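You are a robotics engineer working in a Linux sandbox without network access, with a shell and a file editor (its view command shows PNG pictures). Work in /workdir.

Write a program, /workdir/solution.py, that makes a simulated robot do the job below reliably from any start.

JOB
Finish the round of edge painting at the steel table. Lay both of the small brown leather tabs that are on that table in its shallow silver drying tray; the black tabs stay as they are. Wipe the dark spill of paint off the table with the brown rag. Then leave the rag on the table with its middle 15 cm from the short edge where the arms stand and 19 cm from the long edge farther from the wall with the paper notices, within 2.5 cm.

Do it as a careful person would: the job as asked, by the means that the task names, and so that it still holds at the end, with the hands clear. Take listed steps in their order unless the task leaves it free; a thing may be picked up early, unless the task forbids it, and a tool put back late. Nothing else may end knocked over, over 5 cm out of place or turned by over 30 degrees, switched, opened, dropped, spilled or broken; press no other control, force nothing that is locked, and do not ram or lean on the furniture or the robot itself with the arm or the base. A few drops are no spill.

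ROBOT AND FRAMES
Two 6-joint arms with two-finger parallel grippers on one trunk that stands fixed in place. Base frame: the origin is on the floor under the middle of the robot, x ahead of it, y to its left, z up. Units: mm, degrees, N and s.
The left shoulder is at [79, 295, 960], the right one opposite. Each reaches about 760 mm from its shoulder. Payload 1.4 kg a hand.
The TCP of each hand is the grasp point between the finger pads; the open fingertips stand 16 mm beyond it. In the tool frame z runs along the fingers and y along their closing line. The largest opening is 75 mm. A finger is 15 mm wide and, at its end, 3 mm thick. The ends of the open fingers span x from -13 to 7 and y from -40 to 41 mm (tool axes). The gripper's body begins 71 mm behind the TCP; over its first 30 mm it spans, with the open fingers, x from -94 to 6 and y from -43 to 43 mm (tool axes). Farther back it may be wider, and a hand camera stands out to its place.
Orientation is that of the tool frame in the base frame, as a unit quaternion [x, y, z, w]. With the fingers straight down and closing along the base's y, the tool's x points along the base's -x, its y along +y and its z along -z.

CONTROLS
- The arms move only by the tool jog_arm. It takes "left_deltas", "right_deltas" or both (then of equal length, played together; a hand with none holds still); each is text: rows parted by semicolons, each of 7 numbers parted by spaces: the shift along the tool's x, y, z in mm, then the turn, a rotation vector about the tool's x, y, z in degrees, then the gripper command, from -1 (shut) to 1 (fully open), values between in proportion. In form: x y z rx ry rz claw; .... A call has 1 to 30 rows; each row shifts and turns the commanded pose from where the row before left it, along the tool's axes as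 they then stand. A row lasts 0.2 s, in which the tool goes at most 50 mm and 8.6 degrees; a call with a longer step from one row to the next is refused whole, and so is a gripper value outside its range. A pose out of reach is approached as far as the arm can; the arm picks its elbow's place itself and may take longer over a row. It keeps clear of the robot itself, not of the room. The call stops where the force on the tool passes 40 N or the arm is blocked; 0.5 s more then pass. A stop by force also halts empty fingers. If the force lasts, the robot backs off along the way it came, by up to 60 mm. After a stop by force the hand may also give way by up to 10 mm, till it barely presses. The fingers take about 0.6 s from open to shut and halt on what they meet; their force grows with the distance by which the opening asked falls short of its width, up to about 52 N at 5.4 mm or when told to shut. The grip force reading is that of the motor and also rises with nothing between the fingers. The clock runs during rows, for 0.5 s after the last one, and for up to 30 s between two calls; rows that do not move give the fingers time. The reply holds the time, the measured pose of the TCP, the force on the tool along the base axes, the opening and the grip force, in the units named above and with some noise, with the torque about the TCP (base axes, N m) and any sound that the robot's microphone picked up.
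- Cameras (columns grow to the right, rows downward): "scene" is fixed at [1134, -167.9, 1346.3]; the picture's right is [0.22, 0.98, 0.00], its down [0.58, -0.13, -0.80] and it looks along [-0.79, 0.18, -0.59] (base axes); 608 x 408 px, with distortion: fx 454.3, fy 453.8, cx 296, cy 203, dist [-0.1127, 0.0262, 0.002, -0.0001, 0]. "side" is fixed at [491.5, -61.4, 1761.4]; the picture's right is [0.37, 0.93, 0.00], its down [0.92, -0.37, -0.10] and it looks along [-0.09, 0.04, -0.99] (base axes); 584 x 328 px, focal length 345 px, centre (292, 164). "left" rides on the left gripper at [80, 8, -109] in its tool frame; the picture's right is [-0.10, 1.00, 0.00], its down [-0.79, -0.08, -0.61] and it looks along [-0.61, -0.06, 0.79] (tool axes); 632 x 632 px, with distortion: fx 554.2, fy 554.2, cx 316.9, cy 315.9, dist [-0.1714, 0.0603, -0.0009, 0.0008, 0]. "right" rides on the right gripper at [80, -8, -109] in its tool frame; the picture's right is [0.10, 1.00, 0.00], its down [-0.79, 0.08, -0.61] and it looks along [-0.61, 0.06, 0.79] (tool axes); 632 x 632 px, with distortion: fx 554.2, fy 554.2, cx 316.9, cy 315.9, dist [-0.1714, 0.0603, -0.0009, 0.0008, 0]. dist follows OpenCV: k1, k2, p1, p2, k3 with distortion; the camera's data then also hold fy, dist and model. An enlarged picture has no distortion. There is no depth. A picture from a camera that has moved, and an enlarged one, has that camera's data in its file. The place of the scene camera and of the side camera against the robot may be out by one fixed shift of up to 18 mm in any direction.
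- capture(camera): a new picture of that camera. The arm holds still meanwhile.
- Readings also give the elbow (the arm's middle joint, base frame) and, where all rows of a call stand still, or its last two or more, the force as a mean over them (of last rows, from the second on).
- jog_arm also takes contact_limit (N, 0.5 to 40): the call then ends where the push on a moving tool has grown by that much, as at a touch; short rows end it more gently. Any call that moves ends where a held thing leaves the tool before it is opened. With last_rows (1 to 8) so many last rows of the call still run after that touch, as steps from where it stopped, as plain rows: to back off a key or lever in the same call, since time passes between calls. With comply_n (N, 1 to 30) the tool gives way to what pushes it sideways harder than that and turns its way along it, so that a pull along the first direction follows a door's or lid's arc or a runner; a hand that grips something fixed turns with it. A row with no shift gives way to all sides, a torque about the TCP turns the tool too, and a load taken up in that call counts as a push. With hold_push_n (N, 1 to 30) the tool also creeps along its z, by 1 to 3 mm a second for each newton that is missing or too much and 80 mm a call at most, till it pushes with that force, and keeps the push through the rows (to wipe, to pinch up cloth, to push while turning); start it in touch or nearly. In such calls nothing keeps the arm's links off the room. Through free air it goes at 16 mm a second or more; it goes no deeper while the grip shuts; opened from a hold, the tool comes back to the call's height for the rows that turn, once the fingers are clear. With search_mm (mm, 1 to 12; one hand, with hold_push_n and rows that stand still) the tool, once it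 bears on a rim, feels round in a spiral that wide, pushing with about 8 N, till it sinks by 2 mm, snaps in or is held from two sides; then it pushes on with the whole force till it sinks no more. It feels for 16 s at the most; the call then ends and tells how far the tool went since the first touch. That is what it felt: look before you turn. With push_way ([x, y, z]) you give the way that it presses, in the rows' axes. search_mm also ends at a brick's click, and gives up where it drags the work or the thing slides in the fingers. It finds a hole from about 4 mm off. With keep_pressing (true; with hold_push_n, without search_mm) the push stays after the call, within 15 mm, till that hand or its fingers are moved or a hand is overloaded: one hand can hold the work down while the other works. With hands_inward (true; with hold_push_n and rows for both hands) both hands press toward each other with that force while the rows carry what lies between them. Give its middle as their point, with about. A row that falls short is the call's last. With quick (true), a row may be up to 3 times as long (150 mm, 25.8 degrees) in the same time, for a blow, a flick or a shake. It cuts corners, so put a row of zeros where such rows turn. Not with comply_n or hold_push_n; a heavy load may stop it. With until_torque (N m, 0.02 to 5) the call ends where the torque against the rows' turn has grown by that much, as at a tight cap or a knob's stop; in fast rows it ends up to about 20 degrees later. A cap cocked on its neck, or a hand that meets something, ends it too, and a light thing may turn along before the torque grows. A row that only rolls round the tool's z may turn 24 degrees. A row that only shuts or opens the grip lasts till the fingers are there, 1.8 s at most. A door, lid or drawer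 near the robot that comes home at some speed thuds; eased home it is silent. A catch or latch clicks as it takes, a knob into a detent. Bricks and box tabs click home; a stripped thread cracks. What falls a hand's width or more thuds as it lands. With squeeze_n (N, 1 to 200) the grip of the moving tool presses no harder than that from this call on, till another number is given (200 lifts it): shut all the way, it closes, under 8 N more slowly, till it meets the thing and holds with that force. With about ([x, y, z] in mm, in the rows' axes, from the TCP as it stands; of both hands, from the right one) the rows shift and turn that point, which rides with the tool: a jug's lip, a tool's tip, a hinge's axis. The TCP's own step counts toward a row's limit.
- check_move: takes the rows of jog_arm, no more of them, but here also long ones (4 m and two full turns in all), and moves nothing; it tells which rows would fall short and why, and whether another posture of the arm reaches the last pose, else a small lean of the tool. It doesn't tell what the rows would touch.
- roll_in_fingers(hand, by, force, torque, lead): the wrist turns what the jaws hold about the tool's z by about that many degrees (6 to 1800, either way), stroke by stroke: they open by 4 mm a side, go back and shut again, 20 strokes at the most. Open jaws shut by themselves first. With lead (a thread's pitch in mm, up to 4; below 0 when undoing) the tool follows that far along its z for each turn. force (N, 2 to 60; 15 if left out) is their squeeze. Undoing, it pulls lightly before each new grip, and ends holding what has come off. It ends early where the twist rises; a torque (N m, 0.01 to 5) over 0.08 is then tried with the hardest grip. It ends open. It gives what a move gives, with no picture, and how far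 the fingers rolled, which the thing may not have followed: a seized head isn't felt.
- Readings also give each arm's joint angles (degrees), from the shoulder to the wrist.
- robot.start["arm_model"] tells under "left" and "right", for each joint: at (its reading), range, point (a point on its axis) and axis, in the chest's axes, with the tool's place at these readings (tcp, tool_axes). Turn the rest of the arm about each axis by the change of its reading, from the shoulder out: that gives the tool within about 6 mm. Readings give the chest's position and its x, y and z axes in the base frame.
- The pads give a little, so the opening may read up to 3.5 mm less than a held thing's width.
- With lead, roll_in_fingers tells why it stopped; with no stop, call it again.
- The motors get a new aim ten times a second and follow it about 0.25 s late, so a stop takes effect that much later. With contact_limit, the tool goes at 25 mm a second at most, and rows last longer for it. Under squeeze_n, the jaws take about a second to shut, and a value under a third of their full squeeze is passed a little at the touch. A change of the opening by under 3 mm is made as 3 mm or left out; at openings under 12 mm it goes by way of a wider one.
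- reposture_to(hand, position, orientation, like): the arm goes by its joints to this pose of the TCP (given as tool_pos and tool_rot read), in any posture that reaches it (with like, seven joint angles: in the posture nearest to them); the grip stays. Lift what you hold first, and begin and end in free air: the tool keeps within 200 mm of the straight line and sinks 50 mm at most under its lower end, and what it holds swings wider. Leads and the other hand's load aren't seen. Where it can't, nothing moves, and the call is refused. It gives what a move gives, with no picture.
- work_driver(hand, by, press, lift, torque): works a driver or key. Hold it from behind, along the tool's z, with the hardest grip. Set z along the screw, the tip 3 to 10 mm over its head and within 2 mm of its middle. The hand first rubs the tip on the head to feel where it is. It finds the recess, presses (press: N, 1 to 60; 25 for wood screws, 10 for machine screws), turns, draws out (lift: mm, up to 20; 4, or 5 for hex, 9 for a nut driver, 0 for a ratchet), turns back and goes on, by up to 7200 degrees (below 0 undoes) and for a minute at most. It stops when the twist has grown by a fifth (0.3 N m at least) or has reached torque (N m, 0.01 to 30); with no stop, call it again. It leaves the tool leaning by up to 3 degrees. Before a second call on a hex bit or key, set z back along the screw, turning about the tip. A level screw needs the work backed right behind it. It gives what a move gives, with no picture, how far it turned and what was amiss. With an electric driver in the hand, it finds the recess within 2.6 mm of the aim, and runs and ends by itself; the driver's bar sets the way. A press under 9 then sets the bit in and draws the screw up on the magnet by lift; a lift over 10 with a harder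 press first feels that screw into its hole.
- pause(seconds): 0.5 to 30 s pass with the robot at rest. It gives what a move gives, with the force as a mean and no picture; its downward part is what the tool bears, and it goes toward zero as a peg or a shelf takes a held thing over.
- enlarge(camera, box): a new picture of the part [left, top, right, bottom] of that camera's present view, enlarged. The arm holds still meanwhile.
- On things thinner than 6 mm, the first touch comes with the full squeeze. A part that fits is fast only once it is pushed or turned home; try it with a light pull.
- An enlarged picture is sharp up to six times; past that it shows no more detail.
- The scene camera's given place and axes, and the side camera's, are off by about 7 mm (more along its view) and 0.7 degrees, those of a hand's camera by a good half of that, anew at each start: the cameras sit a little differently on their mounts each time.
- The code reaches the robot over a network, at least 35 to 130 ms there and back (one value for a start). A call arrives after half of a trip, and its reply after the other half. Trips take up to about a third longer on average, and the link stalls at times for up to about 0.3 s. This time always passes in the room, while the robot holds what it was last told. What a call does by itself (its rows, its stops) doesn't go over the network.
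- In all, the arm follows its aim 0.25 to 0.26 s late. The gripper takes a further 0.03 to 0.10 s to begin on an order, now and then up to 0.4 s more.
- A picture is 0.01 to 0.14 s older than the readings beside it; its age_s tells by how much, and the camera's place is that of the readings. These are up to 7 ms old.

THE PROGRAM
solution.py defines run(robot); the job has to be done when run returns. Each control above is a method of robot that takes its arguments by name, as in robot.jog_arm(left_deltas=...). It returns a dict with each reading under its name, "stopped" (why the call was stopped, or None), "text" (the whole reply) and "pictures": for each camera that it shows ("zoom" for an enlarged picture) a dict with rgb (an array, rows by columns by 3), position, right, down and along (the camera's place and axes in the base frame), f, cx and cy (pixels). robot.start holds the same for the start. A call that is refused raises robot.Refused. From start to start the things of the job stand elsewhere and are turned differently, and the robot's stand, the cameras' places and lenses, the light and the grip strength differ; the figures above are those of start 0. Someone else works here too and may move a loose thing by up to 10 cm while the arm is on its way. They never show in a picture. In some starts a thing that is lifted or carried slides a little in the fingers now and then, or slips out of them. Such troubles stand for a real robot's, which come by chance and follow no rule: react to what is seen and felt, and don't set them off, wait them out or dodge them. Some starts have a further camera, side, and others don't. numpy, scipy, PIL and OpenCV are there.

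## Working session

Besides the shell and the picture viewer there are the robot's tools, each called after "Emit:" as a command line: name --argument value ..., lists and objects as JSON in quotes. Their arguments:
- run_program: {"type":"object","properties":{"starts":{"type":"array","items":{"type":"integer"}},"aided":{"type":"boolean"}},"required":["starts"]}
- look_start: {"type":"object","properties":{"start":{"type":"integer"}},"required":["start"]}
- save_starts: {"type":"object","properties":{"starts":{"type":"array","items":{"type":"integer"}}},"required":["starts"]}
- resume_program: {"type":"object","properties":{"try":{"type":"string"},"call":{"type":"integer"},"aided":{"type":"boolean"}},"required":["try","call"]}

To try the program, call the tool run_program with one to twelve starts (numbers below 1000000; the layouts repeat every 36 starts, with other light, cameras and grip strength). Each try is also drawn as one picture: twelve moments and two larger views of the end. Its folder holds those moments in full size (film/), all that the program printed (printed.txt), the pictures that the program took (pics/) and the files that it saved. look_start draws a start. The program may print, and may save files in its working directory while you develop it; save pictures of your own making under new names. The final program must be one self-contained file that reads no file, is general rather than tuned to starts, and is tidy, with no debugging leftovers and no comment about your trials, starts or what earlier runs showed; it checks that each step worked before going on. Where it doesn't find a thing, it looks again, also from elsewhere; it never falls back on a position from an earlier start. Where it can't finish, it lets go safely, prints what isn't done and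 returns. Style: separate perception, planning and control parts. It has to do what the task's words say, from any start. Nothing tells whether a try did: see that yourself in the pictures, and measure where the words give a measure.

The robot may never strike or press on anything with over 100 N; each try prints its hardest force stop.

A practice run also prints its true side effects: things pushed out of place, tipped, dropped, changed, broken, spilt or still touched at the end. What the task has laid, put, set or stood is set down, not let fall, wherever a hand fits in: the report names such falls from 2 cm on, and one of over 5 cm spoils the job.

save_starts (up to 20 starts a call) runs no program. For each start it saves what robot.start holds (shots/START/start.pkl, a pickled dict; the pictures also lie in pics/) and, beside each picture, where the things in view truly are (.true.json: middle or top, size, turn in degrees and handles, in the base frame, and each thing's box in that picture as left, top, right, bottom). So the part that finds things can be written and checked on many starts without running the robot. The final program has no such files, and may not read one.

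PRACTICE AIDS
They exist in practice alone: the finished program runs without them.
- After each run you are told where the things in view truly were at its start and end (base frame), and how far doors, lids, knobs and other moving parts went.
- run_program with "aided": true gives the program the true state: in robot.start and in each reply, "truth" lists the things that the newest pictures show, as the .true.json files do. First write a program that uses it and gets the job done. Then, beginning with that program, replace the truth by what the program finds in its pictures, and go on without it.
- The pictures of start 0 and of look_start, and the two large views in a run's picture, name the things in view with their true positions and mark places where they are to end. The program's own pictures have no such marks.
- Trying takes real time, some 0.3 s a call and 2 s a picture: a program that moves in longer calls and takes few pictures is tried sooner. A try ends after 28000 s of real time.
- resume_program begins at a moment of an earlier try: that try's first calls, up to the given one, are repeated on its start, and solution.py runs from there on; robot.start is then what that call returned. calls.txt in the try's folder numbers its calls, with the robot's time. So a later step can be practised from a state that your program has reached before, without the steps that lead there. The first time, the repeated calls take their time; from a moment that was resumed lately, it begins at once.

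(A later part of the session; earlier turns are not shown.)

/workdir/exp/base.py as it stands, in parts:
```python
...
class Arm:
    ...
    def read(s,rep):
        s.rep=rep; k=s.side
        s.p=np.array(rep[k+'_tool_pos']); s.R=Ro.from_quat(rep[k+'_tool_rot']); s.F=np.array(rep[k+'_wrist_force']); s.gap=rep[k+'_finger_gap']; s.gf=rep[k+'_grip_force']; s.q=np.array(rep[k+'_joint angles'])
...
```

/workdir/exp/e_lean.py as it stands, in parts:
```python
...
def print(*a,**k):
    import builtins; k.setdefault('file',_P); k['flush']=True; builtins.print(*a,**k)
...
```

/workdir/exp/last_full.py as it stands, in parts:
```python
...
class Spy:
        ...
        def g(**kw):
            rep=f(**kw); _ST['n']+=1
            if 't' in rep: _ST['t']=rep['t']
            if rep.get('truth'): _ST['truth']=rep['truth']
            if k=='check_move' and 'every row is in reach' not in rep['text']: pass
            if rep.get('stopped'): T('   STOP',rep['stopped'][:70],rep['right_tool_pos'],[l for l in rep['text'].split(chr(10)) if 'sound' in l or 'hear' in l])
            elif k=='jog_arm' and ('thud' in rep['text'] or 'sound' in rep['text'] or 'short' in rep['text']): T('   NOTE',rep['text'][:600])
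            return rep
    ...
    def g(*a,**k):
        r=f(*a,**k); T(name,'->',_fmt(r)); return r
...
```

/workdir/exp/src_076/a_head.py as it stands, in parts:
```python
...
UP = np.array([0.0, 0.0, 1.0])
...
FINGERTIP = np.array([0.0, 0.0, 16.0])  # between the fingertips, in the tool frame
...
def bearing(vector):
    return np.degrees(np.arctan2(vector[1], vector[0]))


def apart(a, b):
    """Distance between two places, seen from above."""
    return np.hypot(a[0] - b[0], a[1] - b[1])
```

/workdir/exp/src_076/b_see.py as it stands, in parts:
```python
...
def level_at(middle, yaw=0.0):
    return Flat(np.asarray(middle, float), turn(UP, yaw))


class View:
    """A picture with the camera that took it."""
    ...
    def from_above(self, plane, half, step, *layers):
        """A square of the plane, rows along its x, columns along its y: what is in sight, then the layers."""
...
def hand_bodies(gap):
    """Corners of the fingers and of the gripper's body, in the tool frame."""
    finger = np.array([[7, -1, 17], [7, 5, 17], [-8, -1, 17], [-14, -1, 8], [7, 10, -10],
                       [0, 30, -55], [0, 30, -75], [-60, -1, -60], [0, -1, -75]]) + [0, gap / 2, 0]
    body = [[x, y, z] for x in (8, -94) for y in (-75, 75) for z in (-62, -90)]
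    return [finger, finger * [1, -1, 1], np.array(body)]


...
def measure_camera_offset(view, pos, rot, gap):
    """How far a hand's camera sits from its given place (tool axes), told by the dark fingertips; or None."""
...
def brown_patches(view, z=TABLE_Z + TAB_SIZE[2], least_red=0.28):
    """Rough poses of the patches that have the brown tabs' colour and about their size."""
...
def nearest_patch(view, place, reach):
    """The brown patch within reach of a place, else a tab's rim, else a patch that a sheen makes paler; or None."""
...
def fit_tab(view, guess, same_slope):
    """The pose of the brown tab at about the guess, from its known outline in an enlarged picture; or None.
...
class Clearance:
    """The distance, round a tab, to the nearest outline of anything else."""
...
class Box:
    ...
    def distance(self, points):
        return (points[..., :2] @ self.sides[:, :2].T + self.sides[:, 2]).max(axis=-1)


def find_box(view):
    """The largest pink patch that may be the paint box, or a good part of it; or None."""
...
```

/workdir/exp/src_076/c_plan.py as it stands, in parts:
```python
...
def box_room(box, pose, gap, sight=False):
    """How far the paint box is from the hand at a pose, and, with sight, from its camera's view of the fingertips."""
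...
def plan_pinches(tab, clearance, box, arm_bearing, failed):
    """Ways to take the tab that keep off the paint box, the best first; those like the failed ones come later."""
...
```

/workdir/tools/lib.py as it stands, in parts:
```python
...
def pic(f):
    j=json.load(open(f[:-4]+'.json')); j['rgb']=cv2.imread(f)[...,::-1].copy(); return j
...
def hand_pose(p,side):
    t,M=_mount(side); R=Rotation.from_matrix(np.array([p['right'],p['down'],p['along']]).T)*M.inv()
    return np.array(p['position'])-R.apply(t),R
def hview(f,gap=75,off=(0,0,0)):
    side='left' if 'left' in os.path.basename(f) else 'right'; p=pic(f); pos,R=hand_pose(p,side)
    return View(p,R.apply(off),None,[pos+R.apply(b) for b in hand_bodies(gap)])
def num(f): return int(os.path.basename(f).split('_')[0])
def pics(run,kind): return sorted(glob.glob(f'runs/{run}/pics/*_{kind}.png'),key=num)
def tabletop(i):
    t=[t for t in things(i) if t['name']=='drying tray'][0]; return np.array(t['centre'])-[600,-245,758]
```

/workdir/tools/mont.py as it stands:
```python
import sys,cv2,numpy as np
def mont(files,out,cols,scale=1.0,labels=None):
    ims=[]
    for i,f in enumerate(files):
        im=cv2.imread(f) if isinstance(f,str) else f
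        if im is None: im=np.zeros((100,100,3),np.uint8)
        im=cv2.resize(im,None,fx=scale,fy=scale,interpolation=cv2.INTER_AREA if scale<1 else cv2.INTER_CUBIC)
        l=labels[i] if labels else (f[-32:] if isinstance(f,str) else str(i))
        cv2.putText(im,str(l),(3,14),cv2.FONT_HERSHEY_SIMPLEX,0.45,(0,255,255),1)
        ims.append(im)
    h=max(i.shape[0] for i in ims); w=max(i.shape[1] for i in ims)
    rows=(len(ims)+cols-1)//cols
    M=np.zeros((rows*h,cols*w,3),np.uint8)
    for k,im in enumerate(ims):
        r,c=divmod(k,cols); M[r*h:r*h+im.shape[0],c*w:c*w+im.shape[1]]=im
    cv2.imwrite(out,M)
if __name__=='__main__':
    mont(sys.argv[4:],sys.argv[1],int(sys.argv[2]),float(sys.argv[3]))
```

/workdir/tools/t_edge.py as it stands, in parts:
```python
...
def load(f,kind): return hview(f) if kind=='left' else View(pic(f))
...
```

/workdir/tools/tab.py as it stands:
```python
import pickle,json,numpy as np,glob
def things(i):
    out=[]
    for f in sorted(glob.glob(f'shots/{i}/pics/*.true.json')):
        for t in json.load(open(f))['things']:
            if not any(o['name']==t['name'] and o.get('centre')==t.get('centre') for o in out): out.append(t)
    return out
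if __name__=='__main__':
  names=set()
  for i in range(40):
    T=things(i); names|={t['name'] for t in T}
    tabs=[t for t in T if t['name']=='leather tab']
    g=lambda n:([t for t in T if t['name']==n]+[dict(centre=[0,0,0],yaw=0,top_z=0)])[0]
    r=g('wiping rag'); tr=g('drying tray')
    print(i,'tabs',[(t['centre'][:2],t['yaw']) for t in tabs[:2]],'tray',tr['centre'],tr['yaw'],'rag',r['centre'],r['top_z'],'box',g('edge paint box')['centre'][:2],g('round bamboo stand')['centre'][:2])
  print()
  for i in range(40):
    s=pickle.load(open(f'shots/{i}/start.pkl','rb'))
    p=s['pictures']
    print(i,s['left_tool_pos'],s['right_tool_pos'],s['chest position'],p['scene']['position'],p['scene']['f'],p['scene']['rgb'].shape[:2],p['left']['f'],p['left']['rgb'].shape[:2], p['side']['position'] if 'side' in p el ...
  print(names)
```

```bash
cd /workdir; cat tools/lib.py; python3 - <<'EOF'
exec(open('/workdir/tools/lib.py').read())
for f in pics('076_start18555','right'):
    pos,R=hand_pose({**json.load(open(f[:-4]+'.json'))},'right')
    print(f.split('/')[-1], np.round(pos+R.apply(FINGERTIP)), 'close', round(bearing(R.apply([0,1,0]))), 'z', np.round(R.apply([0,0,1]),2))
EOF
```

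```text
import sys,glob,json,pickle,os; sys.path.insert(0,'/workdir/tools')
from mont import mont
exec(''.join(open(f).read() for f in sorted(glob.glob('/workdir/src/*.py'))))
np.set_printoptions(precision=2,suppress=True,linewidth=200)
def pic(f):
    j=json.load(open(f[:-4]+'.json')); j['rgb']=cv2.imread(f)[...,::-1].copy(); return j
def bgr(v): return np.uint8(np.clip(v.rgb[...,::-1],0,255)).copy()
def start(i): return pickle.load(open(f'/workdir/shots/{i}/start.pkl','rb'))
from tab import things

_s0=start(0)
def _mount(side):
    p=_s0['pictures'][side]; R=Rotation.from_quat(_s0[side+'_tool_rot']); C=Rotation.from_matrix(np.array([p['right'],p['down'],p['along']]).T)
    return R.inv().apply(np.array(p['position'])-_s0[side+'_tool_pos']),R.inv()*C
def hand_pose(p,side):
    t,M=_mount(side); R=Rotation.from_matrix(np.array([p['right'],p['down'],p['along']]).T)*M.inv()
    return np.array(p['position'])-R.apply(t),R
def hview(f,gap=75,off=(0,0,0)):
    side='left' if 'left' in os.path.basename(f) else 'right'; p=pic(f); pos,R=hand_pose(p,side)
    return View(p,R.apply(off),None,[pos+R.apply(b) for b in hand_bodies(gap)])
def num(f): return int(os.path.basename(f).split('_')[0])
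def pics(run,kind): return sorted(glob.glob(f'runs/{run}/pics/*_{kind}.png'),key=num)
def tabletop(i):
    t=[t for t in things(i) if t['name']=='drying tray'][0]; return np.array(t['centre'])-[600,-245,758]
000_right.png [ 312. -115.  969.] close 90 z [-0.    0.01 -1.  ]
007_right.png [ 464. -284.  928.] close 92 z [ 0.11  0.   -0.99]
009_right.png [ 464. -284.  928.] close 92 z [ 0.11  0.   -0.99]
012_right.png [ 511. -295.  824.] close 91 z [ 0.32  0.   -0.95]
014_right.png [ 511. -295.  823.] close 91 z [ 0.32  0.   -0.95]
019_right.png [352. -31. 935.] close 133 z [ 0.01  0.   -1.  ]
021_right.png [352. -31. 935.] close 133 z [ 0.  0. -1.]
025_right.png [375. -49. 843.] close 129 z [ 0.01  0.01 -1.  ]
027_right.png [375. -49. 843.] close 129 z [ 0.01  0.01 -1.  ]
029_right.png [375. -49. 843.] close 129 z [ 0.01  0.01 -1.  ]
031_right.png [375. -49. 843.] close 129 z [ 0.01  0.01 -1.  ]
037_right.png [ 468. -297.  925.] close 91 z [ 0.13  0.03 -0.99]
039_right.png [ 468. -297.  925.] close 91 z [ 0.13  0.03 -0.99]
046_right.png [ 300. -231.  959.] close 106 z [ 0.02  0.03 -1.  ]
048_right.png [ 300. -231.  959.] close 106 z [ 0.02  0.03 -1.  ]
052_right.png [375. -58. 803.] close -177 z [ 0.03  0.04 -1.  ]
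054_right.png [375. -58. 803.] close -177 z [ 0.03  0.04 -1.  ]
066_right.png [372. -55. 763.] close -176 z [ 0.02  0.04 -1.  ]
068_right.png [372. -56. 763.] close -176 z [ 0.02  0.04 -1.  ]
090_right.png [373. -56. 787.] close -176 z [ 0.01  0.02 -1.  ]
093_right.png [373. -56. 787.] close -176 z [ 0.01  0.02 -1.  ]
099_right.png [ 515. -296.  793.] close 90 z [ 0.03  0.02 -1.  ]
101_right.png [ 515. -296.  793.] close 90 z [ 0.03  0.02 -1.  ]
131_right.png [ 469. -295.  923.] close 91 z [ 0.12  0.03 -0.99]
133_right.png [ 469. -295.  923.] close 91 z [ 0.12  0.03 -0.99]
136_right.png [ 477. -294.  935.] close 91 z [ 0.03  0.03 -1.  ]
139_right.png [ 477. -294.  935.] close 91 z [ 0.03  0.03 -1.  ]
143_right.png [ 463. -284.  926.] close 92 z [ 0.11  0.03 -0.99]
145_right.png [ 463. -284.  925.] close 92 z [ 0.11  0.03 -0.99]
149_right.png [ 464. -406.  931.] close 76 z [ 0.12 -0.   -0.99]
152_right.png [ 464. -406.  931.] close 76 z [ 0.12 -0.   -0.99]
155_right.png [ 341. -284.  932.] close 93 z [ 0.01  0.03 -1.  ]
157_right.png [ 341. -284.  932.] close 93 z [ 0.01  0.03 -1.  ]
160_right.png [ 319. -139.  842.] close 122 z [ 0.02  0.04 -1.  ]
163_right.png [ 318. -139.  842.] close 122 z [ 0.02  0.04 -1.  ]
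167_right.png [ 289. -232.  960.] close 106 z [ 0.01  0.02 -1.  ]
169_right.png [ 289. -232.  960.] close 106 z [ 0.01  0.02 -1.  ]
173_right.png [ 325. -130.  801.] close 48 z [ 0.04  0.05 -1.  ]
175_right.png [ 324. -130.  801.] close 48 z [ 0.04  0.05 -1.  ]
177_right.png [ 324. -130.  801.] close 48 z [ 0.04  0.05 -1.  ]
203_right.png [ 320. -131.  762.] close 48 z [ 0.09  0.07 -0.99]
205_right.png [ 320. -131.  762.] close 48 z [ 0.09  0.07 -0.99]
218_right.png [ 320. -131.  760.] close 48 z [ 0.05  0.06 -1.  ]
220_right.png [ 320. -131.  760.] close 48 z [ 0.05  0.06 -1.  ]
236_right.png [ 465. -295.  928.] close 90 z [ 0.13  0.02 -0.99]
238_right.png [ 465. -295.  928.] close 90 z [ 0.13  0.02 -0.99]
241_right.png [ 291. -150.  930.] close 123 z [ 0.02  0.04 -1.  ]
243_right.png [ 291. -150.  930.] close 123 z [ 0.02  0.04 -1.  ]
246_right.png [ 324. -128.  841.] close 123 z [ 0.03  0.04 -1.  ]
248_right.png [ 324. -128.  841.] close 123 z [ 0.03  0.04 -1.  ]
253_right.png [ 286. -233.  959.] close 106 z [ 0.01  0.02 -1.  ]
255_right.png [ 286. -233.  959.] close 106 z [ 0.01  0.02 -1.  ]
258_right.png [ 326. -129.  802.] close -132 z [ 0.04  0.05 -1.  ]
260_right.png [ 326. -129.  802.] close -132 z [ 0.04  0.05 -1.  ]
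271_right.png [ 324. -125.  764.] close -132 z [ 0.03  0.04 -1.  ]
273_right.png [ 324. -125.  764.] close -132 z [ 0.03  0.04 -1.  ]
294_right.png [ 323. -128.  790.] close -132 z [ 0.02  0.02 -1.  ]
296_right.png [ 323. -127.  790.] close -132 z [ 0.02  0.02 -1.  ]
308_right.png [ 584. -291.  792.] close 90 z [ 0.23  0.03 -0.97]
310_right.png [ 584. -291.  792.] close 90 z [ 0.23  0.03 -0.97]
335_right.png [ 469. -299.  921.] close 90 z [ 0.11  0.03 -0.99]
337_right.png [ 469. -300.  921.] close 90 z [ 0.11  0.03 -0.99]
```

View /workdir/runs/076_start18555/film.png

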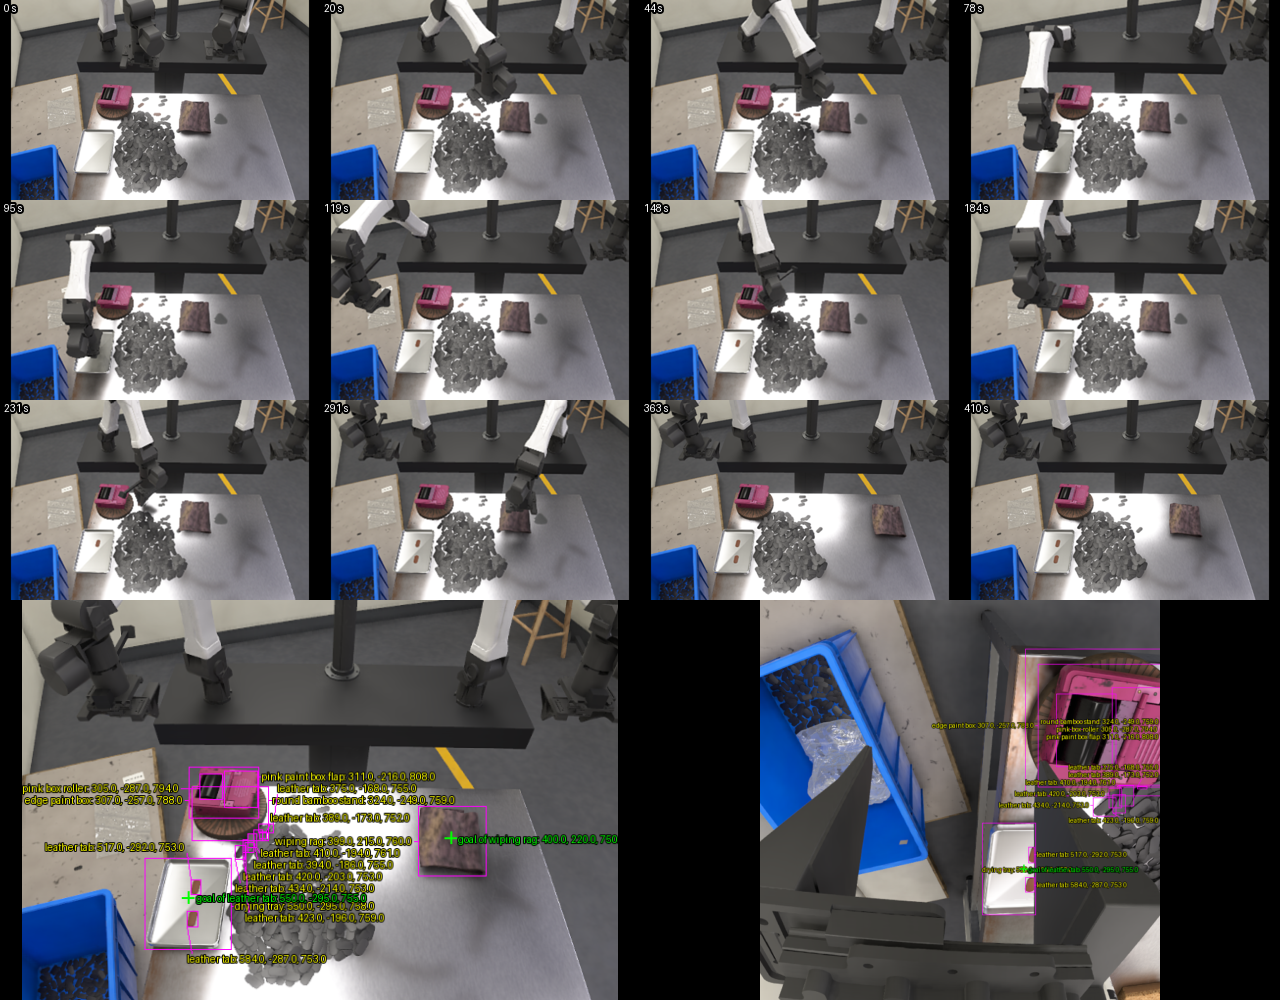

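```bash
cd /workdir; ls runs/076_start18555/film runs/076_start18555/pics | tr '\n' ' ' | cut -c1-1500; sed -n 170,236p runs/076_start18555/calls.txt | awk '{printf "%s:%s:%s ", $1,$2,substr($4,1,3)}'; python3 - <<'EOF'
exec(open('/workdir/tools/lib.py').read())
d='runs/076_start18555/'
ims=[cv2.resize(cv2.imread(d+f'pics/{n}_right.png'),(420,420)) for n in ('169','177','205','220','255','273')]
fs=sorted(glob.glob(d+'film/*.png')); print(fs)
crop=[cv2.resize(cv2.imread(f)[90:260,130:340],(420,340),interpolation=cv2.INTER_CUBIC) for f in (fs[5],fs[6],fs[7])]
cv2.imwrite('view/a.png',np.vstack([np.hstack(ims[:3]),np.hstack(ims[3:]),np.hstack(crop)]))
EOF
```

```text
runs/076_start18555/film: 00_0s.png 01_20s.png 02_44s.png 03_78s.png 04_95s.png 05_119s.png 06_148s.png 07_184s.png 08_231s.png 09_291s.png 10_363s.png 11_410s.png  runs/076_start18555/pics: 000_left.json 000_left.png 000_right.json 000_right.png 000_scene.json 000_scene.png 000_side.json 000_side.png 002_scene.json 002_scene.png 007_right.json 007_right.png 009_right.json 009_right.png 012_right.json 012_right.png 014_right.json 014_right.png 019_right.json 019_right.png 021_right.json 021_right.png 025_right.json 025_right.png 027_right.json 027_right.png 028_zoom.json 028_zoom.png 029_right.json 029_right.png 031_right.json 031_right.png 032_zoom.json 032_zoom.png 037_right.json 037_right.png 039_right.json 039_right.png 042_scene.json 042_scene.png 043_side.json 043_side.png 046_right.json 046_right.png 048_right.json 048_right.png 052_right.json 052_right.png 054_right.json 054_right.png 055_zoom.json 055_zoom.png 066_right.json 066_right.png 068_right.json 068_right.png 069_zoom.json 069_zoom.png 090_right.json 090_right.png 093_right.json 093_right.png 097_scene.json 097_scene.png 098_side.json 098_side.png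 099_right.json 099_right.png 101_right.json 101_right.png 131_right.json 131_right.png 133_right.json 133_right.png 136_right.json 136_right.png 139_right.json 139_right.png 143_right.json 143_right.png 145_right.json 145_right.png 149_right.json 149_right.png 152_right.json 152_right.png 155_right.json 155_right.png 157_right.json 157_right.png 160_right.json 160_r
170:151.2:jog 171:152.1:jog 172:153.1:jog 173:154.1:jog 174:155.1:jog 175:156.1:jog 176:157.1:jog 177:158.1:jog 178:159.1:jog 179:159.1:cap 180:160.2:pau 181:160.3:cap 182:160.5:enl 183:161.5:jog 184:162.5:jog 185:163.5:jog 186:164.5:jog 187:165.5:jog 188:166.5:jog 189:167.5:jog 190:168.5:jog 191:169.5:jog 192:170.4:jog 193:170.5:cap 194:171.6:pau 195:171.7:cap 196:171.9:enl 197:172.9:jog 198:173.9:jog 199:174.9:jog 200:175.9:jog 201:176.9:jog 202:177.9:jog 203:178.9:jog 204:180.7:jog 205:181.8:jog 206:181.9:che 207:182.0:che 208:184.4:jog 209:184.5:cap 210:185.6:pau 211:185.7:cap 212:186.1:che 213:188.5:jog 214:188.6:cap 215:189.7:pau 216:189.8:cap 217:189.9:che 218:191.5:jog 219:191.6:cap 220:192.7:pau 221:192.8:cap 222:192.9:enl 223:193.2:che 224:195.2:jog 225:195.3:cap 226:196.4:pau 227:196.5:cap 228:196.7:che 229:201.1:jog 230:201.2:cap 231:202.3:pau 232:202.4:cap 233:202.5:enl 234:204.9:jog 235:206.3:jog 236:207.5:jog ['runs/076_start18555/film/00_0s.png', 'runs/076_start18555/film/01_20s.png', 'runs/076_start18555/film/02_44s.png', 'runs/076_start18555/film/03_78s.png', 'runs/076_start18555/film/04_95s.png', 'runs/076_start18555/film/05_119s.png', 'runs/076_start18555/film/06_148s.png', 'runs/076_start18555/film/07_184s.png', 'runs/076_start18555/film/08_231s.png', 'runs/076_start18555/film/09_291s.png', 'runs/076_start18555/film/10_363s.png', 'runs/076_start18555/film/11_410s.png']
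```

View /workdir/view/a.png

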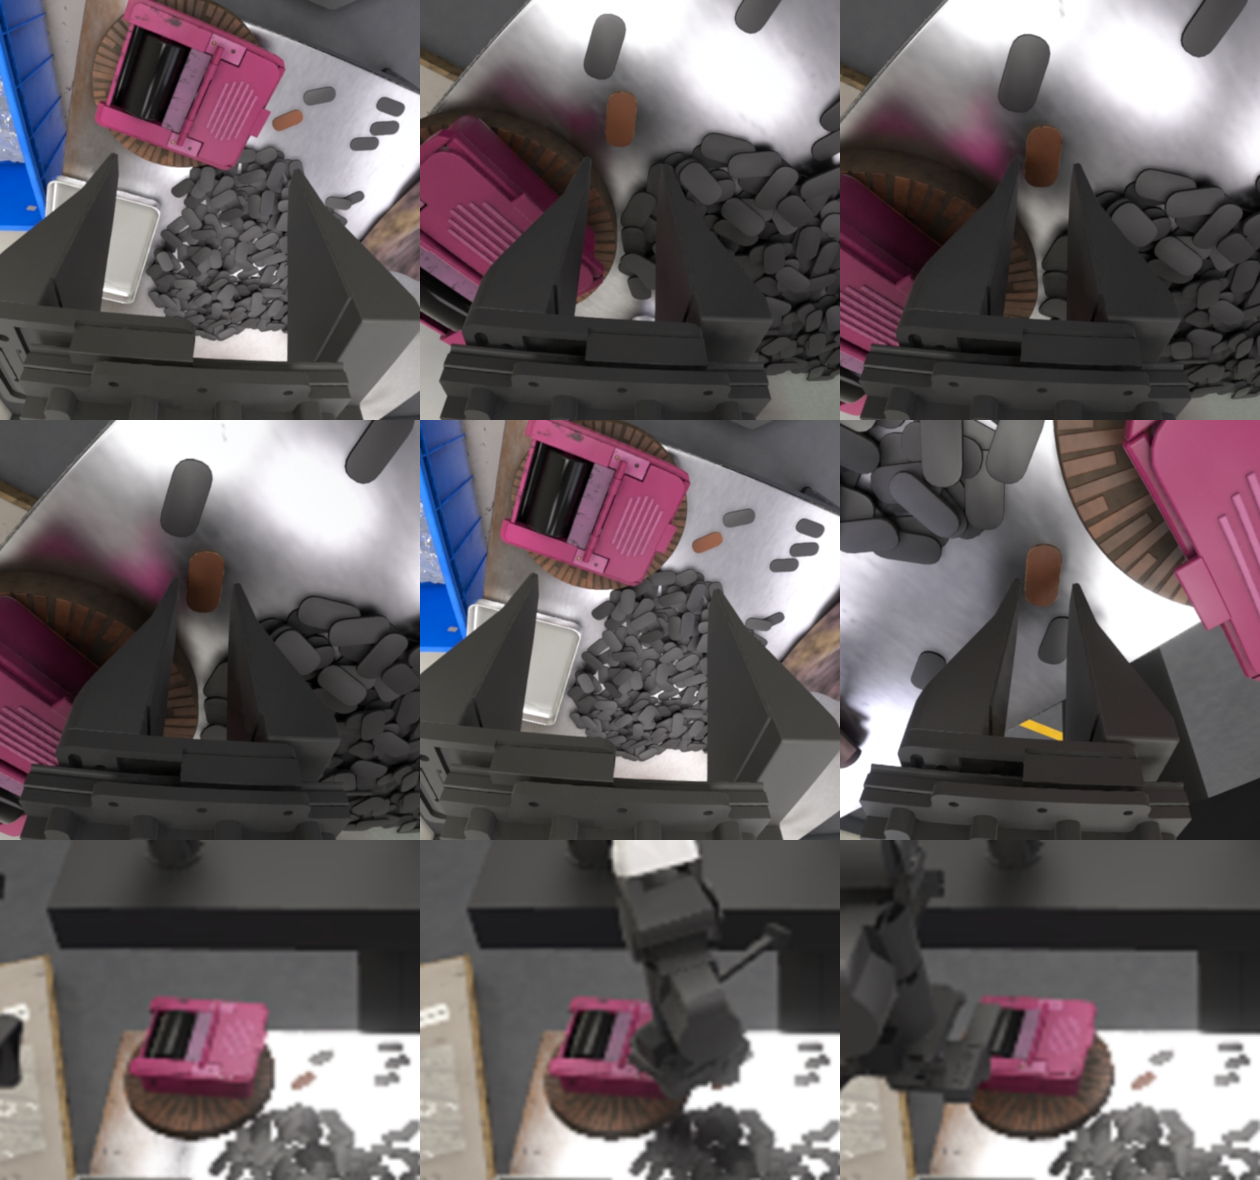

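```bash
cd /workdir; cat tools/planshow.py | head -40; grep -n "def hand_bodies" -A16 src/b_see.py; grep -n "class Box" -B1 -A50 src/b_see.py
```

```text
exec(open('/workdir/tools/lib.py').read())
res=pickle.load(open('view/plan.pkl','rb'))
for run,n,k,rel,cl,tab,box,b in res:
    ps=plan_pinches(tab,cl,box,b,[])
    def d(p):
        return f"y{p.yaw:3d} l{p.lean:3d} m{p.merit:5.1f} box{box_room(box,p.pose(tab,-3),p.gap-18,True):6.1f}"
    firsts={}
    for p in ps: firsts.setdefault(p.yaw%180,p)
    rooms=[min(finger_room(cl,way*w/2,way,heading(y)[:2])[0] for way in (heading(y+90)[:2],-heading(y+90)[:2])) for y,w in ((0,16),(90,31))]
    print(run,n,k,rel[:2].round(),'rooms',np.round(rooms,1),' | '.join(d(p) for p in firsts.values()))
91:def hand_bodies(gap):
92-    """Corners of the fingers and of the gripper's body, in the tool frame."""
93-    finger = np.array([[7, -1, 17], [7, 5, 17], [-8, -1, 17], [-14, -1, 8], [7, 10, -10],
94-                       [0, 30, -55], [0, 30, -75], [-60, -1, -60], [0, -1, -75]]) + [0, gap / 2, 0]
95-    body = [[x, y, z] for x in (8, -94) for y in (-75, 75) for z in (-62, -90)]
96-    return [finger, finger * [1, -1, 1], np.array(body)]
97-
98-
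99-def finger_edges(view, pos, rot, gap):
100-    """Points along both fingertips' outlines, the way out of them in the picture, and how much each point counts."""
101-    edges = []
102-    for side in (-1, 1):
103-        corners = pos + rot.apply((FINGER_OUTLINE + [0, gap / 2, 0]) * [1, side, 1])
104-        run = np.r_[0, np.cumsum(np.linalg.norm(np.diff(view.project(corners), axis=0), axis=1))]
105-        ticks = np.linspace(0, run[-1], 64)
106-        points = np.array([np.interp(ticks, run, values) for values in corners.T]).T
107-        out = side * np.gradient(view.project(points), axis=0)[:, ::-1] * [1, -1]
298-
299:class Box:
300-    """The paint box, as seen from above."""
301-
302-    def __init__(self, points):
303-        hull = ConvexHull(points[:, :2])
304-        self.sides, self.area = hull.equations, hull.volume
305-        self.middle = np.r_[points[:, :2].mean(axis=0), TABLE_Z]
306-
307-    def distance(self, points):
308-        return (points[..., :2] @ self.sides[:, :2].T + self.sides[:, 2]).max(axis=-1)
309-
310-
311-def find_box(view):
312-    """The largest pink patch that may be the paint box, or a good part of it; or None."""
313-    step = 2.0
314-    plane = level_at(WORK_AREA + BOX_HEIGHT * UP)
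315-    in_sight, red, yellow = view.from_above(plane, WORK_RADIUS, step, view.red, view.yellow)
316-    pink = np.uint8(in_sight & (red > 0.4) & (yellow < -0.1))
317-    pink = cv2.morphologyEx(pink, cv2.MORPH_OPEN, np.ones((2, 2), np.uint8))
318-    count, labels = cv2.connectedComponents(cv2.dilate(pink, np.ones((9, 9), np.uint8)))
319-    patches = [np.argwhere((labels == k) & (pink > 0)) * step - WORK_RADIUS for k in range(1, count)]
320-    boxes = [Box(plane.to_base(patch)) for patch in patches if len(patch) > 500]
321-    return max((box for box in boxes if 4000 < box.area < 40000), key=lambda box: box.area, default=None)
322-
323-
324-def find_tray(view, near, reach, in_part=False):
325-    """The tray's rim within reach of a place: a bright, even field with straight edges on all sides; or None.
326-
327-    With in_part, the best match is taken even where much of it is out of sight.
328-    """
329-    step = 2.0
330-    half = reach + np.linalg.norm(TRAY_SIZE[:2]) / 2
331-    along, across = np.int32(TRAY_SIZE[:2] / 2 / step - 1)
332-    logs = np.log(cv2.GaussianBlur(view.grey, (0, 0), 0.8) + 20)
333-    dark = np.log(0.48 * np.percentile(view.grey, 95) + 20)
334-    best, unseen = (0.25, 0.3) if in_part else (0.65, 0.0)     # the least score, and that of what is out of sight
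335-    tray = None
336-    for yaw in range(-90, 90, 3):
337-        plane = level_at([near[0], near[1], TABLE_Z + TRAY_SIZE[2]], yaw)
338-        in_sight, field = view.from_above(plane, half, step, logs)
339-        dx, dy = (np.abs(slope) for slope in np.gradient(field))
340-        seen = np.float32(in_sight)
341-
342-        def mean(values, size):
343-            return (cv2.blur(np.float32(values) * seen, size) + 0.05 * unseen) / (cv2.blur(seen, size) + 0.05)
344-
345-        ends = mean(cv2.dilate(np.uint8(dx > 0.04 + 3 * dy), np.ones((5, 1), np.uint8)), (2 * across - 12, 1))
346-        flanks = mean(cv2.dilate(np.uint8(dy > 0.04 + 3 * dx), np.ones((1, 5), np.uint8)), (1, 2 * along - 12))
347-        sides = np.sort([np.roll(ends, along, 0), np.roll(ends, -along, 0),
348-                         np.roll(flanks, across, 1), np.roll(flanks, -across, 1)], axis=0)
349-        clutter = mean((dx + dy > 0.05) | (field < dark), (2 * across - 16, 2 * along - 16))
```

```bash
cd /workdir; cat > tools/p18555.py <<'EOF'
exec(open('/workdir/tools/lib.py').read())
d='runs/076_start18555/pics/'
box=find_box(hview(d+'169_right.png')); box2=find_box(hview(d+'255_right.png'))
print(box.middle,box.area,box2.middle)
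v=hview(d+'163_right.png'); patch=nearest_patch(v,np.array([324,-137,751.]),45); z=View(pic(d+'164_zoom.png'),np.zeros(3),v.cast)
tab=fit_tab(z,patch,False); print(tab.middle,tab.normal,bearing(tab.axes.apply([1,0,0])))
tab=level_at(tab.middle,bearing(tab.axes.apply([1,0,0])))
cl=Clearance(v,tab); b=bearing(tab.middle-[79,-295,0])
for p in plan_pinches(tab,cl,box,b,[])[:14]:
    pose=p.pose(tab,-3)
    print(p.yaw,round(bearing(pose[1].apply([0,1,0]))),p.lean,round(p.merit,2),'room',[round(box_room(box,pose,g,s),1) for g,s in((p.gap-18,True),(p.gap-18,False),(p.gap,False))])
# true tongue
p=plan_pinches(tab,cl,box,b,[])[0]
for f in ('177','205','220'):
    pos,R=hand_pose(pic(d+f+'_right.png'),'right'); print(f,pos,[round(box_room(box,(pos,R),g),1) for g in (4,22)])
vv=hview(d+'169_right.png'); pl=level_at(np.array([324,-160,808.])); _,g=vv.from_above(pl,70,0.2,vv.rgb)
im=np.uint8(np.clip(g[...,::-1],0,255)).copy()
def px(P): q=(P-pl.middle)[:2]; return (int((q[1]+70)/0.2),int((q[0]+70)/0.2))
pos,R=hand_pose(pic(d+'205_right.png'),'right')
for gap,col in((22,(0,255,0)),(4,(0,255,255))):
  for body in hand_bodies(gap):
    shares=np.linspace(0,1,40)[:,None,None,None]; P=pos+R.apply((shares*body+(1-shares)*body[:,None]).reshape(-1,3)); P=P[P[:,2]<810]
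    if len(P): cv2.polylines(im,[cv2.convexHull(np.array([px(q) for q in P]))],True,col,1)
xs=np.array([[x,y,0] for x in np.arange(254,394,0.5) for y in np.arange(-230,-90,0.5)]); e=xs[np.abs(box.distance(xs))<0.2]
for q in e: cv2.circle(im,px(q),1,(255,0,0),-1)
cv2.imwrite('view/a.png',im)
EOF
python3 tools/p18555.py
```

```text
[ 319.69 -223.19  750.  ] 13382.000000000002 [ 317.54 -234.58  750.  ]
[ 329.71 -127.33  744.84] [-0.03 -0.04  1.  ] -41.87977928451147
0 48 0 2.77 room [np.float64(9.1), np.float64(9.1), np.float64(1.5)]
180 -132 0 2.69 room [np.float64(12.5), np.float64(16.9), np.float64(11.3)]
0 48 6 2.67 room [np.float64(13.3), np.float64(13.3), np.float64(5.6)]
180 -132 -6 2.58 room [np.float64(15.3), np.float64(21.5), np.float64(15.9)]
0 48 12 2.34 room [np.float64(18.7), np.float64(18.7), np.float64(11.0)]
180 -132 -12 2.25 room [np.float64(18.3), np.float64(18.5), np.float64(18.5)]
180 -132 6 2.2 room [np.float64(6.7), np.float64(12.7), np.float64(6.4)]
180 -132 12 1.81 room [np.float64(6.5), np.float64(8.6), np.float64(1.9)]
0 48 18 1.8 room [np.float64(16.9), np.float64(16.9), np.float64(14.9)]
180 -132 -18 1.71 room [np.float64(12.4), np.float64(12.4), np.float64(12.4)]
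90 138 -6 1.35 room [np.float64(8.9), np.float64(23.8), np.float64(19.1)]
0 48 24 1.05 room [np.float64(24.4), np.float64(24.4), np.float64(19.2)]
90 138 -12 1.02 room [np.float64(12.7), np.float64(23.6), np.float64(18.8)]
90 138 0 0.75 room [np.float64(5.6), np.float64(18.8), np.float64(14.0)]
177 [ 323.08 -131.11  816.7 ] [np.float64(26.8), np.float64(18.4)]
205 [ 318.78 -132.6   778.12] [np.float64(6.2), np.float64(-1.4)]
220 [ 319.44 -132.29  775.77] [np.float64(7.3), np.float64(-3.0)]
```

View /workdir/view/a.png

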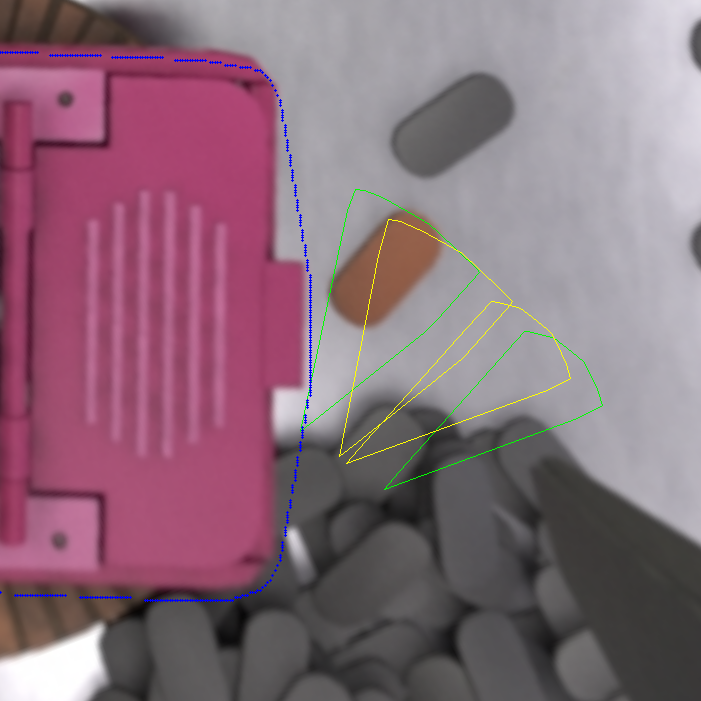

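```bash
cd /workdir; cat tools/plantest.py; cat tools/tab.py | head -20; grep -n "class View" -A62 src/b_see.py; grep -n "def nearest_patch" -A8 src/b_see.py
```

```text
exec(open('/workdir/tools/lib.py').read())
import multiprocessing as mp
def one(r):
    run=r[5:]; n=int(r.split('start')[1])%36; T=things(n); out=[]
    tabs=[np.array(t["centre"],float) for t in T if t["name"]=="leather tab"]
    sh=np.array([79,-295,960.])
    rights=pics(run,'right'); zs=pics(run,'zoom')
    boxes=[]
    for f in rights[:24]:
        v=hview(f)
        b=find_box(v)
        if b is not None and v.origin[2]>1000:
            c=v.project(b.middle+58*UP); boxes.append((np.linalg.norm(c-[316,200]),b))
    box=min(boxes,key=lambda b:b[0])[1] if boxes else None
    done=set()
    for z in zs:
        before=[f for f in rights if num(f)<num(z)][-1]
        v=hview(before)
        if v.origin[2]<900: continue
        zv=View(pic(z),0,v.cast)
        ps=list(brown_patches(zv))
        if not ps: continue
        tab=fit_tab(zv,ps[0],False)
        if tab is None: continue
        k=int(np.argmin([apart(tab.middle,t) for t in tabs]))
        if (k,v.origin[2]<945) in done or apart(tab.middle,tabs[k])>28: continue
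        done.add((k,v.origin[2]<945))
        out.append((run,n,k,tabs[k]-tabletop(n),v,tab,box,bearing(tab.middle-sh)))
    return [(a,n,k,rel,Clearance(v,tab),tab,box,b) for a,n,k,rel,v,tab,box,b in out]
if __name__=='__main__':
    rs=sorted(sum([glob.glob(f'runs/{p}_*') for p in sys.argv[1:]],[]))
    with mp.Pool(4) as p: res=sum(p.map(one,rs),[])
    pickle.dump(res,open('view/plan.pkl','wb')); print(len(res))
import pickle,json,numpy as np,glob
def things(i):
    out=[]
    for f in sorted(glob.glob(f'shots/{i}/pics/*.true.json')):
        for t in json.load(open(f))['things']:
            if not any(o['name']==t['name'] and o.get('centre')==t.get('centre') for o in out): out.append(t)
    return out
if __name__=='__main__':
  names=set()
  for i in range(40):
    T=things(i); names|={t['name'] for t in T}
    tabs=[t for t in T if t['name']=='leather tab']
    g=lambda n:([t for t in T if t['name']==n]+[dict(centre=[0,0,0],yaw=0,top_z=0)])[0]
    r=g('wiping rag'); tr=g('drying tray')
    print(i,'tabs',[(t['centre'][:2],t['yaw']) for t in tabs[:2]],'tray',tr['centre'],tr['yaw'],'rag',r['centre'],r['top_z'],'box',g('edge paint box')['centre'][:2],g('round bamboo stand')['centre'][:2])
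  print()
  for i in range(40):
    s=pickle.load(open(f'shots/{i}/start.pkl','rb'))
    p=s['pictures']
    print(i,s['left_tool_pos'],s['right_tool_pos'],s['chest position'],p['scene']['position'],p['scene']['f'],p['scene']['rgb'].shape[:2],p['left']['f'],p['left']['rgb'].shape[:2], p['side']['position'] if 'side' in p else None)
25:class View:
26-    """A picture with the camera that took it."""
27-
28-    def __init__(self, picture, offset=0.0, cast=None, hidden=()):
29-        self.rgb = picture["rgb"].astype(np.float32)
30-        self.origin = np.asarray(picture["position"], float) + offset
31-        self.axes = np.array([picture["right"], picture["down"], picture["along"]], float)
32-        self.focal = np.array([picture["f"], picture.get("fy", picture["f"])], float)
33-        self.centre = np.array([picture["cx"], picture["cy"]], float)
34-        self.dist = np.asarray(picture.get("dist", np.zeros(5)), float)
35-        self.size = np.array(self.rgb.shape[1::-1])
36-        logs = np.log(cv2.GaussianBlur(self.rgb, (0, 0), 1.0) + 4)
37-        tint = logs[..., :2] - logs[..., 1:]
38-        self.grey = self.rgb.mean(axis=2)
39-        if cast is None:
40-            neutral = (self.grey > 40) & (self.grey < 230) & (np.abs(tint).max(axis=2) < 0.15)
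41-            cast = np.median(tint[neutral], axis=0) if neutral.any() else np.zeros(2)
42-        self.cast = cast
43-        self.red, self.yellow = np.float32(np.moveaxis(tint - cast, 2, 0))
44-        self.free = np.ones(self.grey.shape, np.uint8)
45-        for body in hidden:
46-            cv2.fillConvexPoly(self.free, cv2.convexHull(np.int32(self.project(body))), 0)
47-
48-    def project(self, points):
49-        seen = (np.asarray(points, float) - self.origin) @ self.axes.T
50-        depth = np.maximum(seen[..., 2], 1e-3)
51-        x, y = seen[..., 0] / depth, seen[..., 1] / depth
52-        k1, k2, p1, p2, k3 = self.dist
53-        r2 = np.minimum(x * x + y * y, 1.2)
54-        gain = 1 + r2 * (k1 + r2 * (k2 + r2 * k3))
55-        bent = np.stack([x * gain + 2 * p1 * x * y + p2 * (r2 + 2 * x * x),
56-                         y * gain + p1 * (r2 + 2 * y * y) + 2 * p2 * x * y], axis=-1)
57-        return np.clip(bent * self.focal + self.centre, -5000, 5000)
58-
59-    def rays(self, pixels):
60-        bent = (np.asarray(pixels, float).reshape(-1, 1, 2) - self.centre) / self.focal
61-        flat = cv2.undistortPoints(bent, np.eye(3), self.dist).reshape(-1, 2)
62-        return np.c_[flat, np.ones(len(flat))] @ self.axes
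63-
64-    def on_level(self, pixels, z):
65-        rays = self.rays(pixels)
66-        return self.origin + rays * (z - self.origin[2]) / np.minimum(rays[:, 2:], -1e-3)
67-
68-    def from_above(self, plane, half, step, *layers):
69-        """A square of the plane, rows along its x, columns along its y: what is in sight, then the layers."""
70-        ticks = np.arange(-half, half + step / 2, step)
71-        pixels = np.float32(self.project(plane.to_base(np.stack(np.meshgrid(ticks, ticks, indexing="ij"), -1))))
72-        in_sight = cv2.remap(self.free, pixels, None, cv2.INTER_NEAREST)
73-        maps = [cv2.remap(layer, pixels, None, cv2.INTER_LINEAR, borderMode=cv2.BORDER_REPLICATE)
74-                for layer in layers]
75-        return (cv2.erode(in_sight, np.ones((5, 5), np.uint8)) > 0, *maps)
76-
77-    def box_round(self, point, radius):
78-        """The square of the picture that holds a ball round the point."""
79-        half = np.clip(radius * self.focal[0] / np.linalg.norm(point - self.origin),
80-                       self.size[0] / 12, self.size.min() / 2)
81-        middle = np.clip(self.project(point), half, self.size - half)
82-        return [int(v) for v in (*(middle - half), *(middle + half))]
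83-
84-
85-def drift_between(before, after):
86-    """By how many pixels the picture of a hand's camera has shifted, in its part that the fingers leave free."""
87-    strips = [view.grey[:view.size[1] // 3].copy() for view in (before, after)]
208:def nearest_patch(view, place, reach):
209-    """The brown patch within reach of a place, else a tab's rim, else a patch that a sheen makes paler; or None."""
210-    for kind in (brown_patches(view, place[2]), standing_tabs(view), brown_patches(view, place[2], least_red=0.17)):
211-        patches = [patch for patch in kind if apart(patch.middle, place) < reach]
212-        if patches:
213-            return min(patches, key=lambda patch: apart(patch.middle, place))
214-    return None
215-
216-
```

```bash
cd /workdir; cat > tools/boxerr.py <<'EOF'
exec(open('/workdir/tools/lib.py').read())
import multiprocessing as mp
def hv(f,tilt,off,side='right',cast=None,posR=None):
    p=pic(f); pos,R=posR or hand_pose(p,'right'); R=tilt*R
    q={a:tilt.apply(p[a]) for a in('right','down','along')}; q['position']=pos+tilt.apply(np.array(p['position'])-pos)
    return View({**p,**q},R.apply(off),cast,[pos+R.apply(b) for b in hand_bodies(75)])
def ymax(box,x):
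    ys=np.arange(-400,100,0.25); d=box.distance(np.c_[np.full(len(ys),x),ys]); return ys[d<0].max() if (d<0).any() else np.nan
def one(r):
    run=r[5:]; n=int(r.split('start')[1])%36; T=things(n); out=[]; o=tabletop(n)
    tabs=[np.array(t["centre"],float) for t in T if t["name"]=="leather tab"][:2]
    rights=pics(run,'right'); zs=pics(run,'zoom'); P={f:hand_pose(json.load(open(f[:-4]+'.json')),'right') for f in rights}
    tilt=Rotation.identity(); off=np.zeros(3)
    for f in rights[1:]:
        if P[f][0][2]<860:
            g=[h for h in rights if np.linalg.norm(P[h][0]-P[f][0])<3][-1]
            m=measure_camera_offset(hview(g,45),*P[g],45); off=m if m is not None else off; break
    lev=False; near=None
    for z in zs:
        before=[f for f in rights if num(f)<num(z)][-1]
        if P[before][0][2]<845: continue
        v=hv(before,tilt,off); zv=hv(z,tilt,off,cast=v.cast,posR=P[before]); ps=list(brown_patches(zv))
        tab=fit_tab(zv,ps[0],False) if ps else None
        if tab is None: continue
        if not lev: tilt=Rotation.align_vectors([UP],[tab.normal])[0]; lev=True; continue
        k=int(np.argmin([apart(tab.middle,t) for t in tabs]))
        if apart(tab.middle,tabs[k])>28: continue
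        later=[f for f in rights if num(f)>num(z)]; low=[f for f in later if P[f][0][2]<835]
        if not low: continue
        bv=hv([f for f in later if num(f)<num(low[0])][-1],tilt,off) if num(later[0])<num(low[0]) else None
        if bv is None: continue
        box=find_box(bv); nb=find_box(v); patch=nearest_patch(bv,tab.middle,30)
        if box is None: continue
        xt=367+o[0]; true=-125+o[1]-tabs[k][1]; dx=xt-tabs[k][0]
        e0=ymax(box,tab.middle[0]+dx)-tab.middle[1]-true
        ec=np.nan if patch is None else ymax(box,patch.middle[0]+dx)-patch.middle[1]-true
        eb=np.nan if nb is None else ymax(nb,tab.middle[0]+dx)-tab.middle[1]-true
        out.append((run,k,true,e0,ec,eb,0 if nb is None else nb.area,np.nan if patch is None else patch.middle[0]-tab.middle[0],tab.middle[2]))
    return out
if __name__=='__main__':
    rs=sorted(sum([glob.glob(f'runs/{p}_*') for p in sys.argv[1:]],[]))
    with mp.Pool(4) as p: res=sum(p.map(one,rs),[])
    A=np.array([r[2:] for r in res]); close=A[:,0]>-65
    for r in res:
        if r[2]>-65: print(r[0],r[1],np.round(r[2:],1))
    print('mean',np.nanmean(A[close],0),'sd',np.nanstd(A[close],0),'nan',np.isnan(A[close]).sum(0))
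EOF
python3 tools/boxerr.py 066 067 076
```

```text
066_start13001 0 [ -40.    -7.6    5.9    3.9 4582.     4.7  754.8]
066_start13112 0 [-51.    2.7   3.7   nan   0.   -0.8 754.6]
066_start13223 0 [-41.   -0.2   2.3   nan   0.   -5.3 755.3]
066_start13334 0 [-40.   -4.2   4.7   nan   0.   -5.  754.5]
066_start13445 0 [-40.    0.8   4.8   nan   0.    2.1 755.4]
066_start13556 0 [-40.   -2.8   5.2   nan   0.    7.1 754.3]
066_start13667 0 [-40.    0.5   1.8   nan   0.   -1.3 753.5]
066_start13778 0 [-40.   -4.1   4.8   nan   0.    4.3 754.6]
066_start13889 0 [-40.   -5.7   3.8   nan   0.   -3.6 754.1]
066_start14000 0 [-40.   -0.5   3.3   nan   0.   -9.1 755.5]
066_start14111 0 [-40.    1.2   1.3   nan   0.   -8.5 755.3]
066_start14111 0 [-40.   -0.5   1.6   nan   0.  -11.  755.9]
066_start14222 0 [-40.    0.9   3.1   nan   0.    2.  755.6]
067_start15010 0 [-40.   -0.9   3.6   nan   0.    0.2 754.1]
067_start15121 0 [-45.   -2.2   4.2   nan   0.    3.  753.9]
067_start15232 0 [-49.   -4.6   4.3   nan   0.   -1.2 756.5]
067_start15343 0 [-40.   -1.6   4.2   nan   0.   -9.5 756. ]
067_start15454 0 [-51.   -1.4   6.1   nan   0.    0.9 757.3]
067_start15565 0 [-40.   -1.8   4.6   nan   0.    3.  753.5]
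067_start15676 0 [-40.   -2.4   4.6   nan   0.    1.9 754.4]
067_start15787 0 [-40.   -2.1   4.1   nan   0.    1.6 754. ]
067_start15898 0 [-40.   -7.4   6.8   nan   0.    2.5 755.9]
067_start16009 0 [-40.   -0.1   2.5   nan   0.   -3.4 754.7]
067_start16120 0 [-40.    4.    2.5   nan   0.   -3.6 754.9]
067_start16231 0 [-40.    4.9   4.5   nan   0.    3.5 755. ]
076_start18000 0 [-40.   -3.1   4.7   nan   0.    5.1 754.7]
076_start18111 0 [-40.   -4.2   2.    nan   0.   -4.  753.6]
076_start18222 0 [-40.    1.5   4.9   nan   0.    3.3 754.9]
076_start18333 0 [-44.    2.7   4.7   nan   0.    7.4 754.9]
076_start18444 0 [-40.    2.8   2.4   nan   0.   -8.3 754.5]
076_start18555 0 [ -38.    -3.     0.9    1.  4370.    -3.8  752.7]
076_start18555 0 [-38.  -15.7 -11.5   nan   0.   -4.  752.2]
076_start18666 0 [-50.    0.7   3.9   nan   0.   -5.5 755.1]
076_start18777 0 [-40.    2.9   3.5   nan   0.    4.8 754.6]
076_start18888 0 [-40.   -3.6   4.6   nan   0.    2.  753.6]
076_start18999 0 [-40.    2.1   2.6   nan   0.    0.7 754.4]
076_start19110 0 [-40.    0.3   2.8   nan   0.   -3.3 755.1]
076_start19221 0 [ -40.    -8.4    3.5    1.6 4640.    -6.9  755.4]
mean [-41.24  -1.58   3.35   2.17 357.68  -1.   754.71] sd [   3.3     3.92    2.78    1.25 1222.16    4.83    0.98] nan [ 0  0  0 35  0  0  0]
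```

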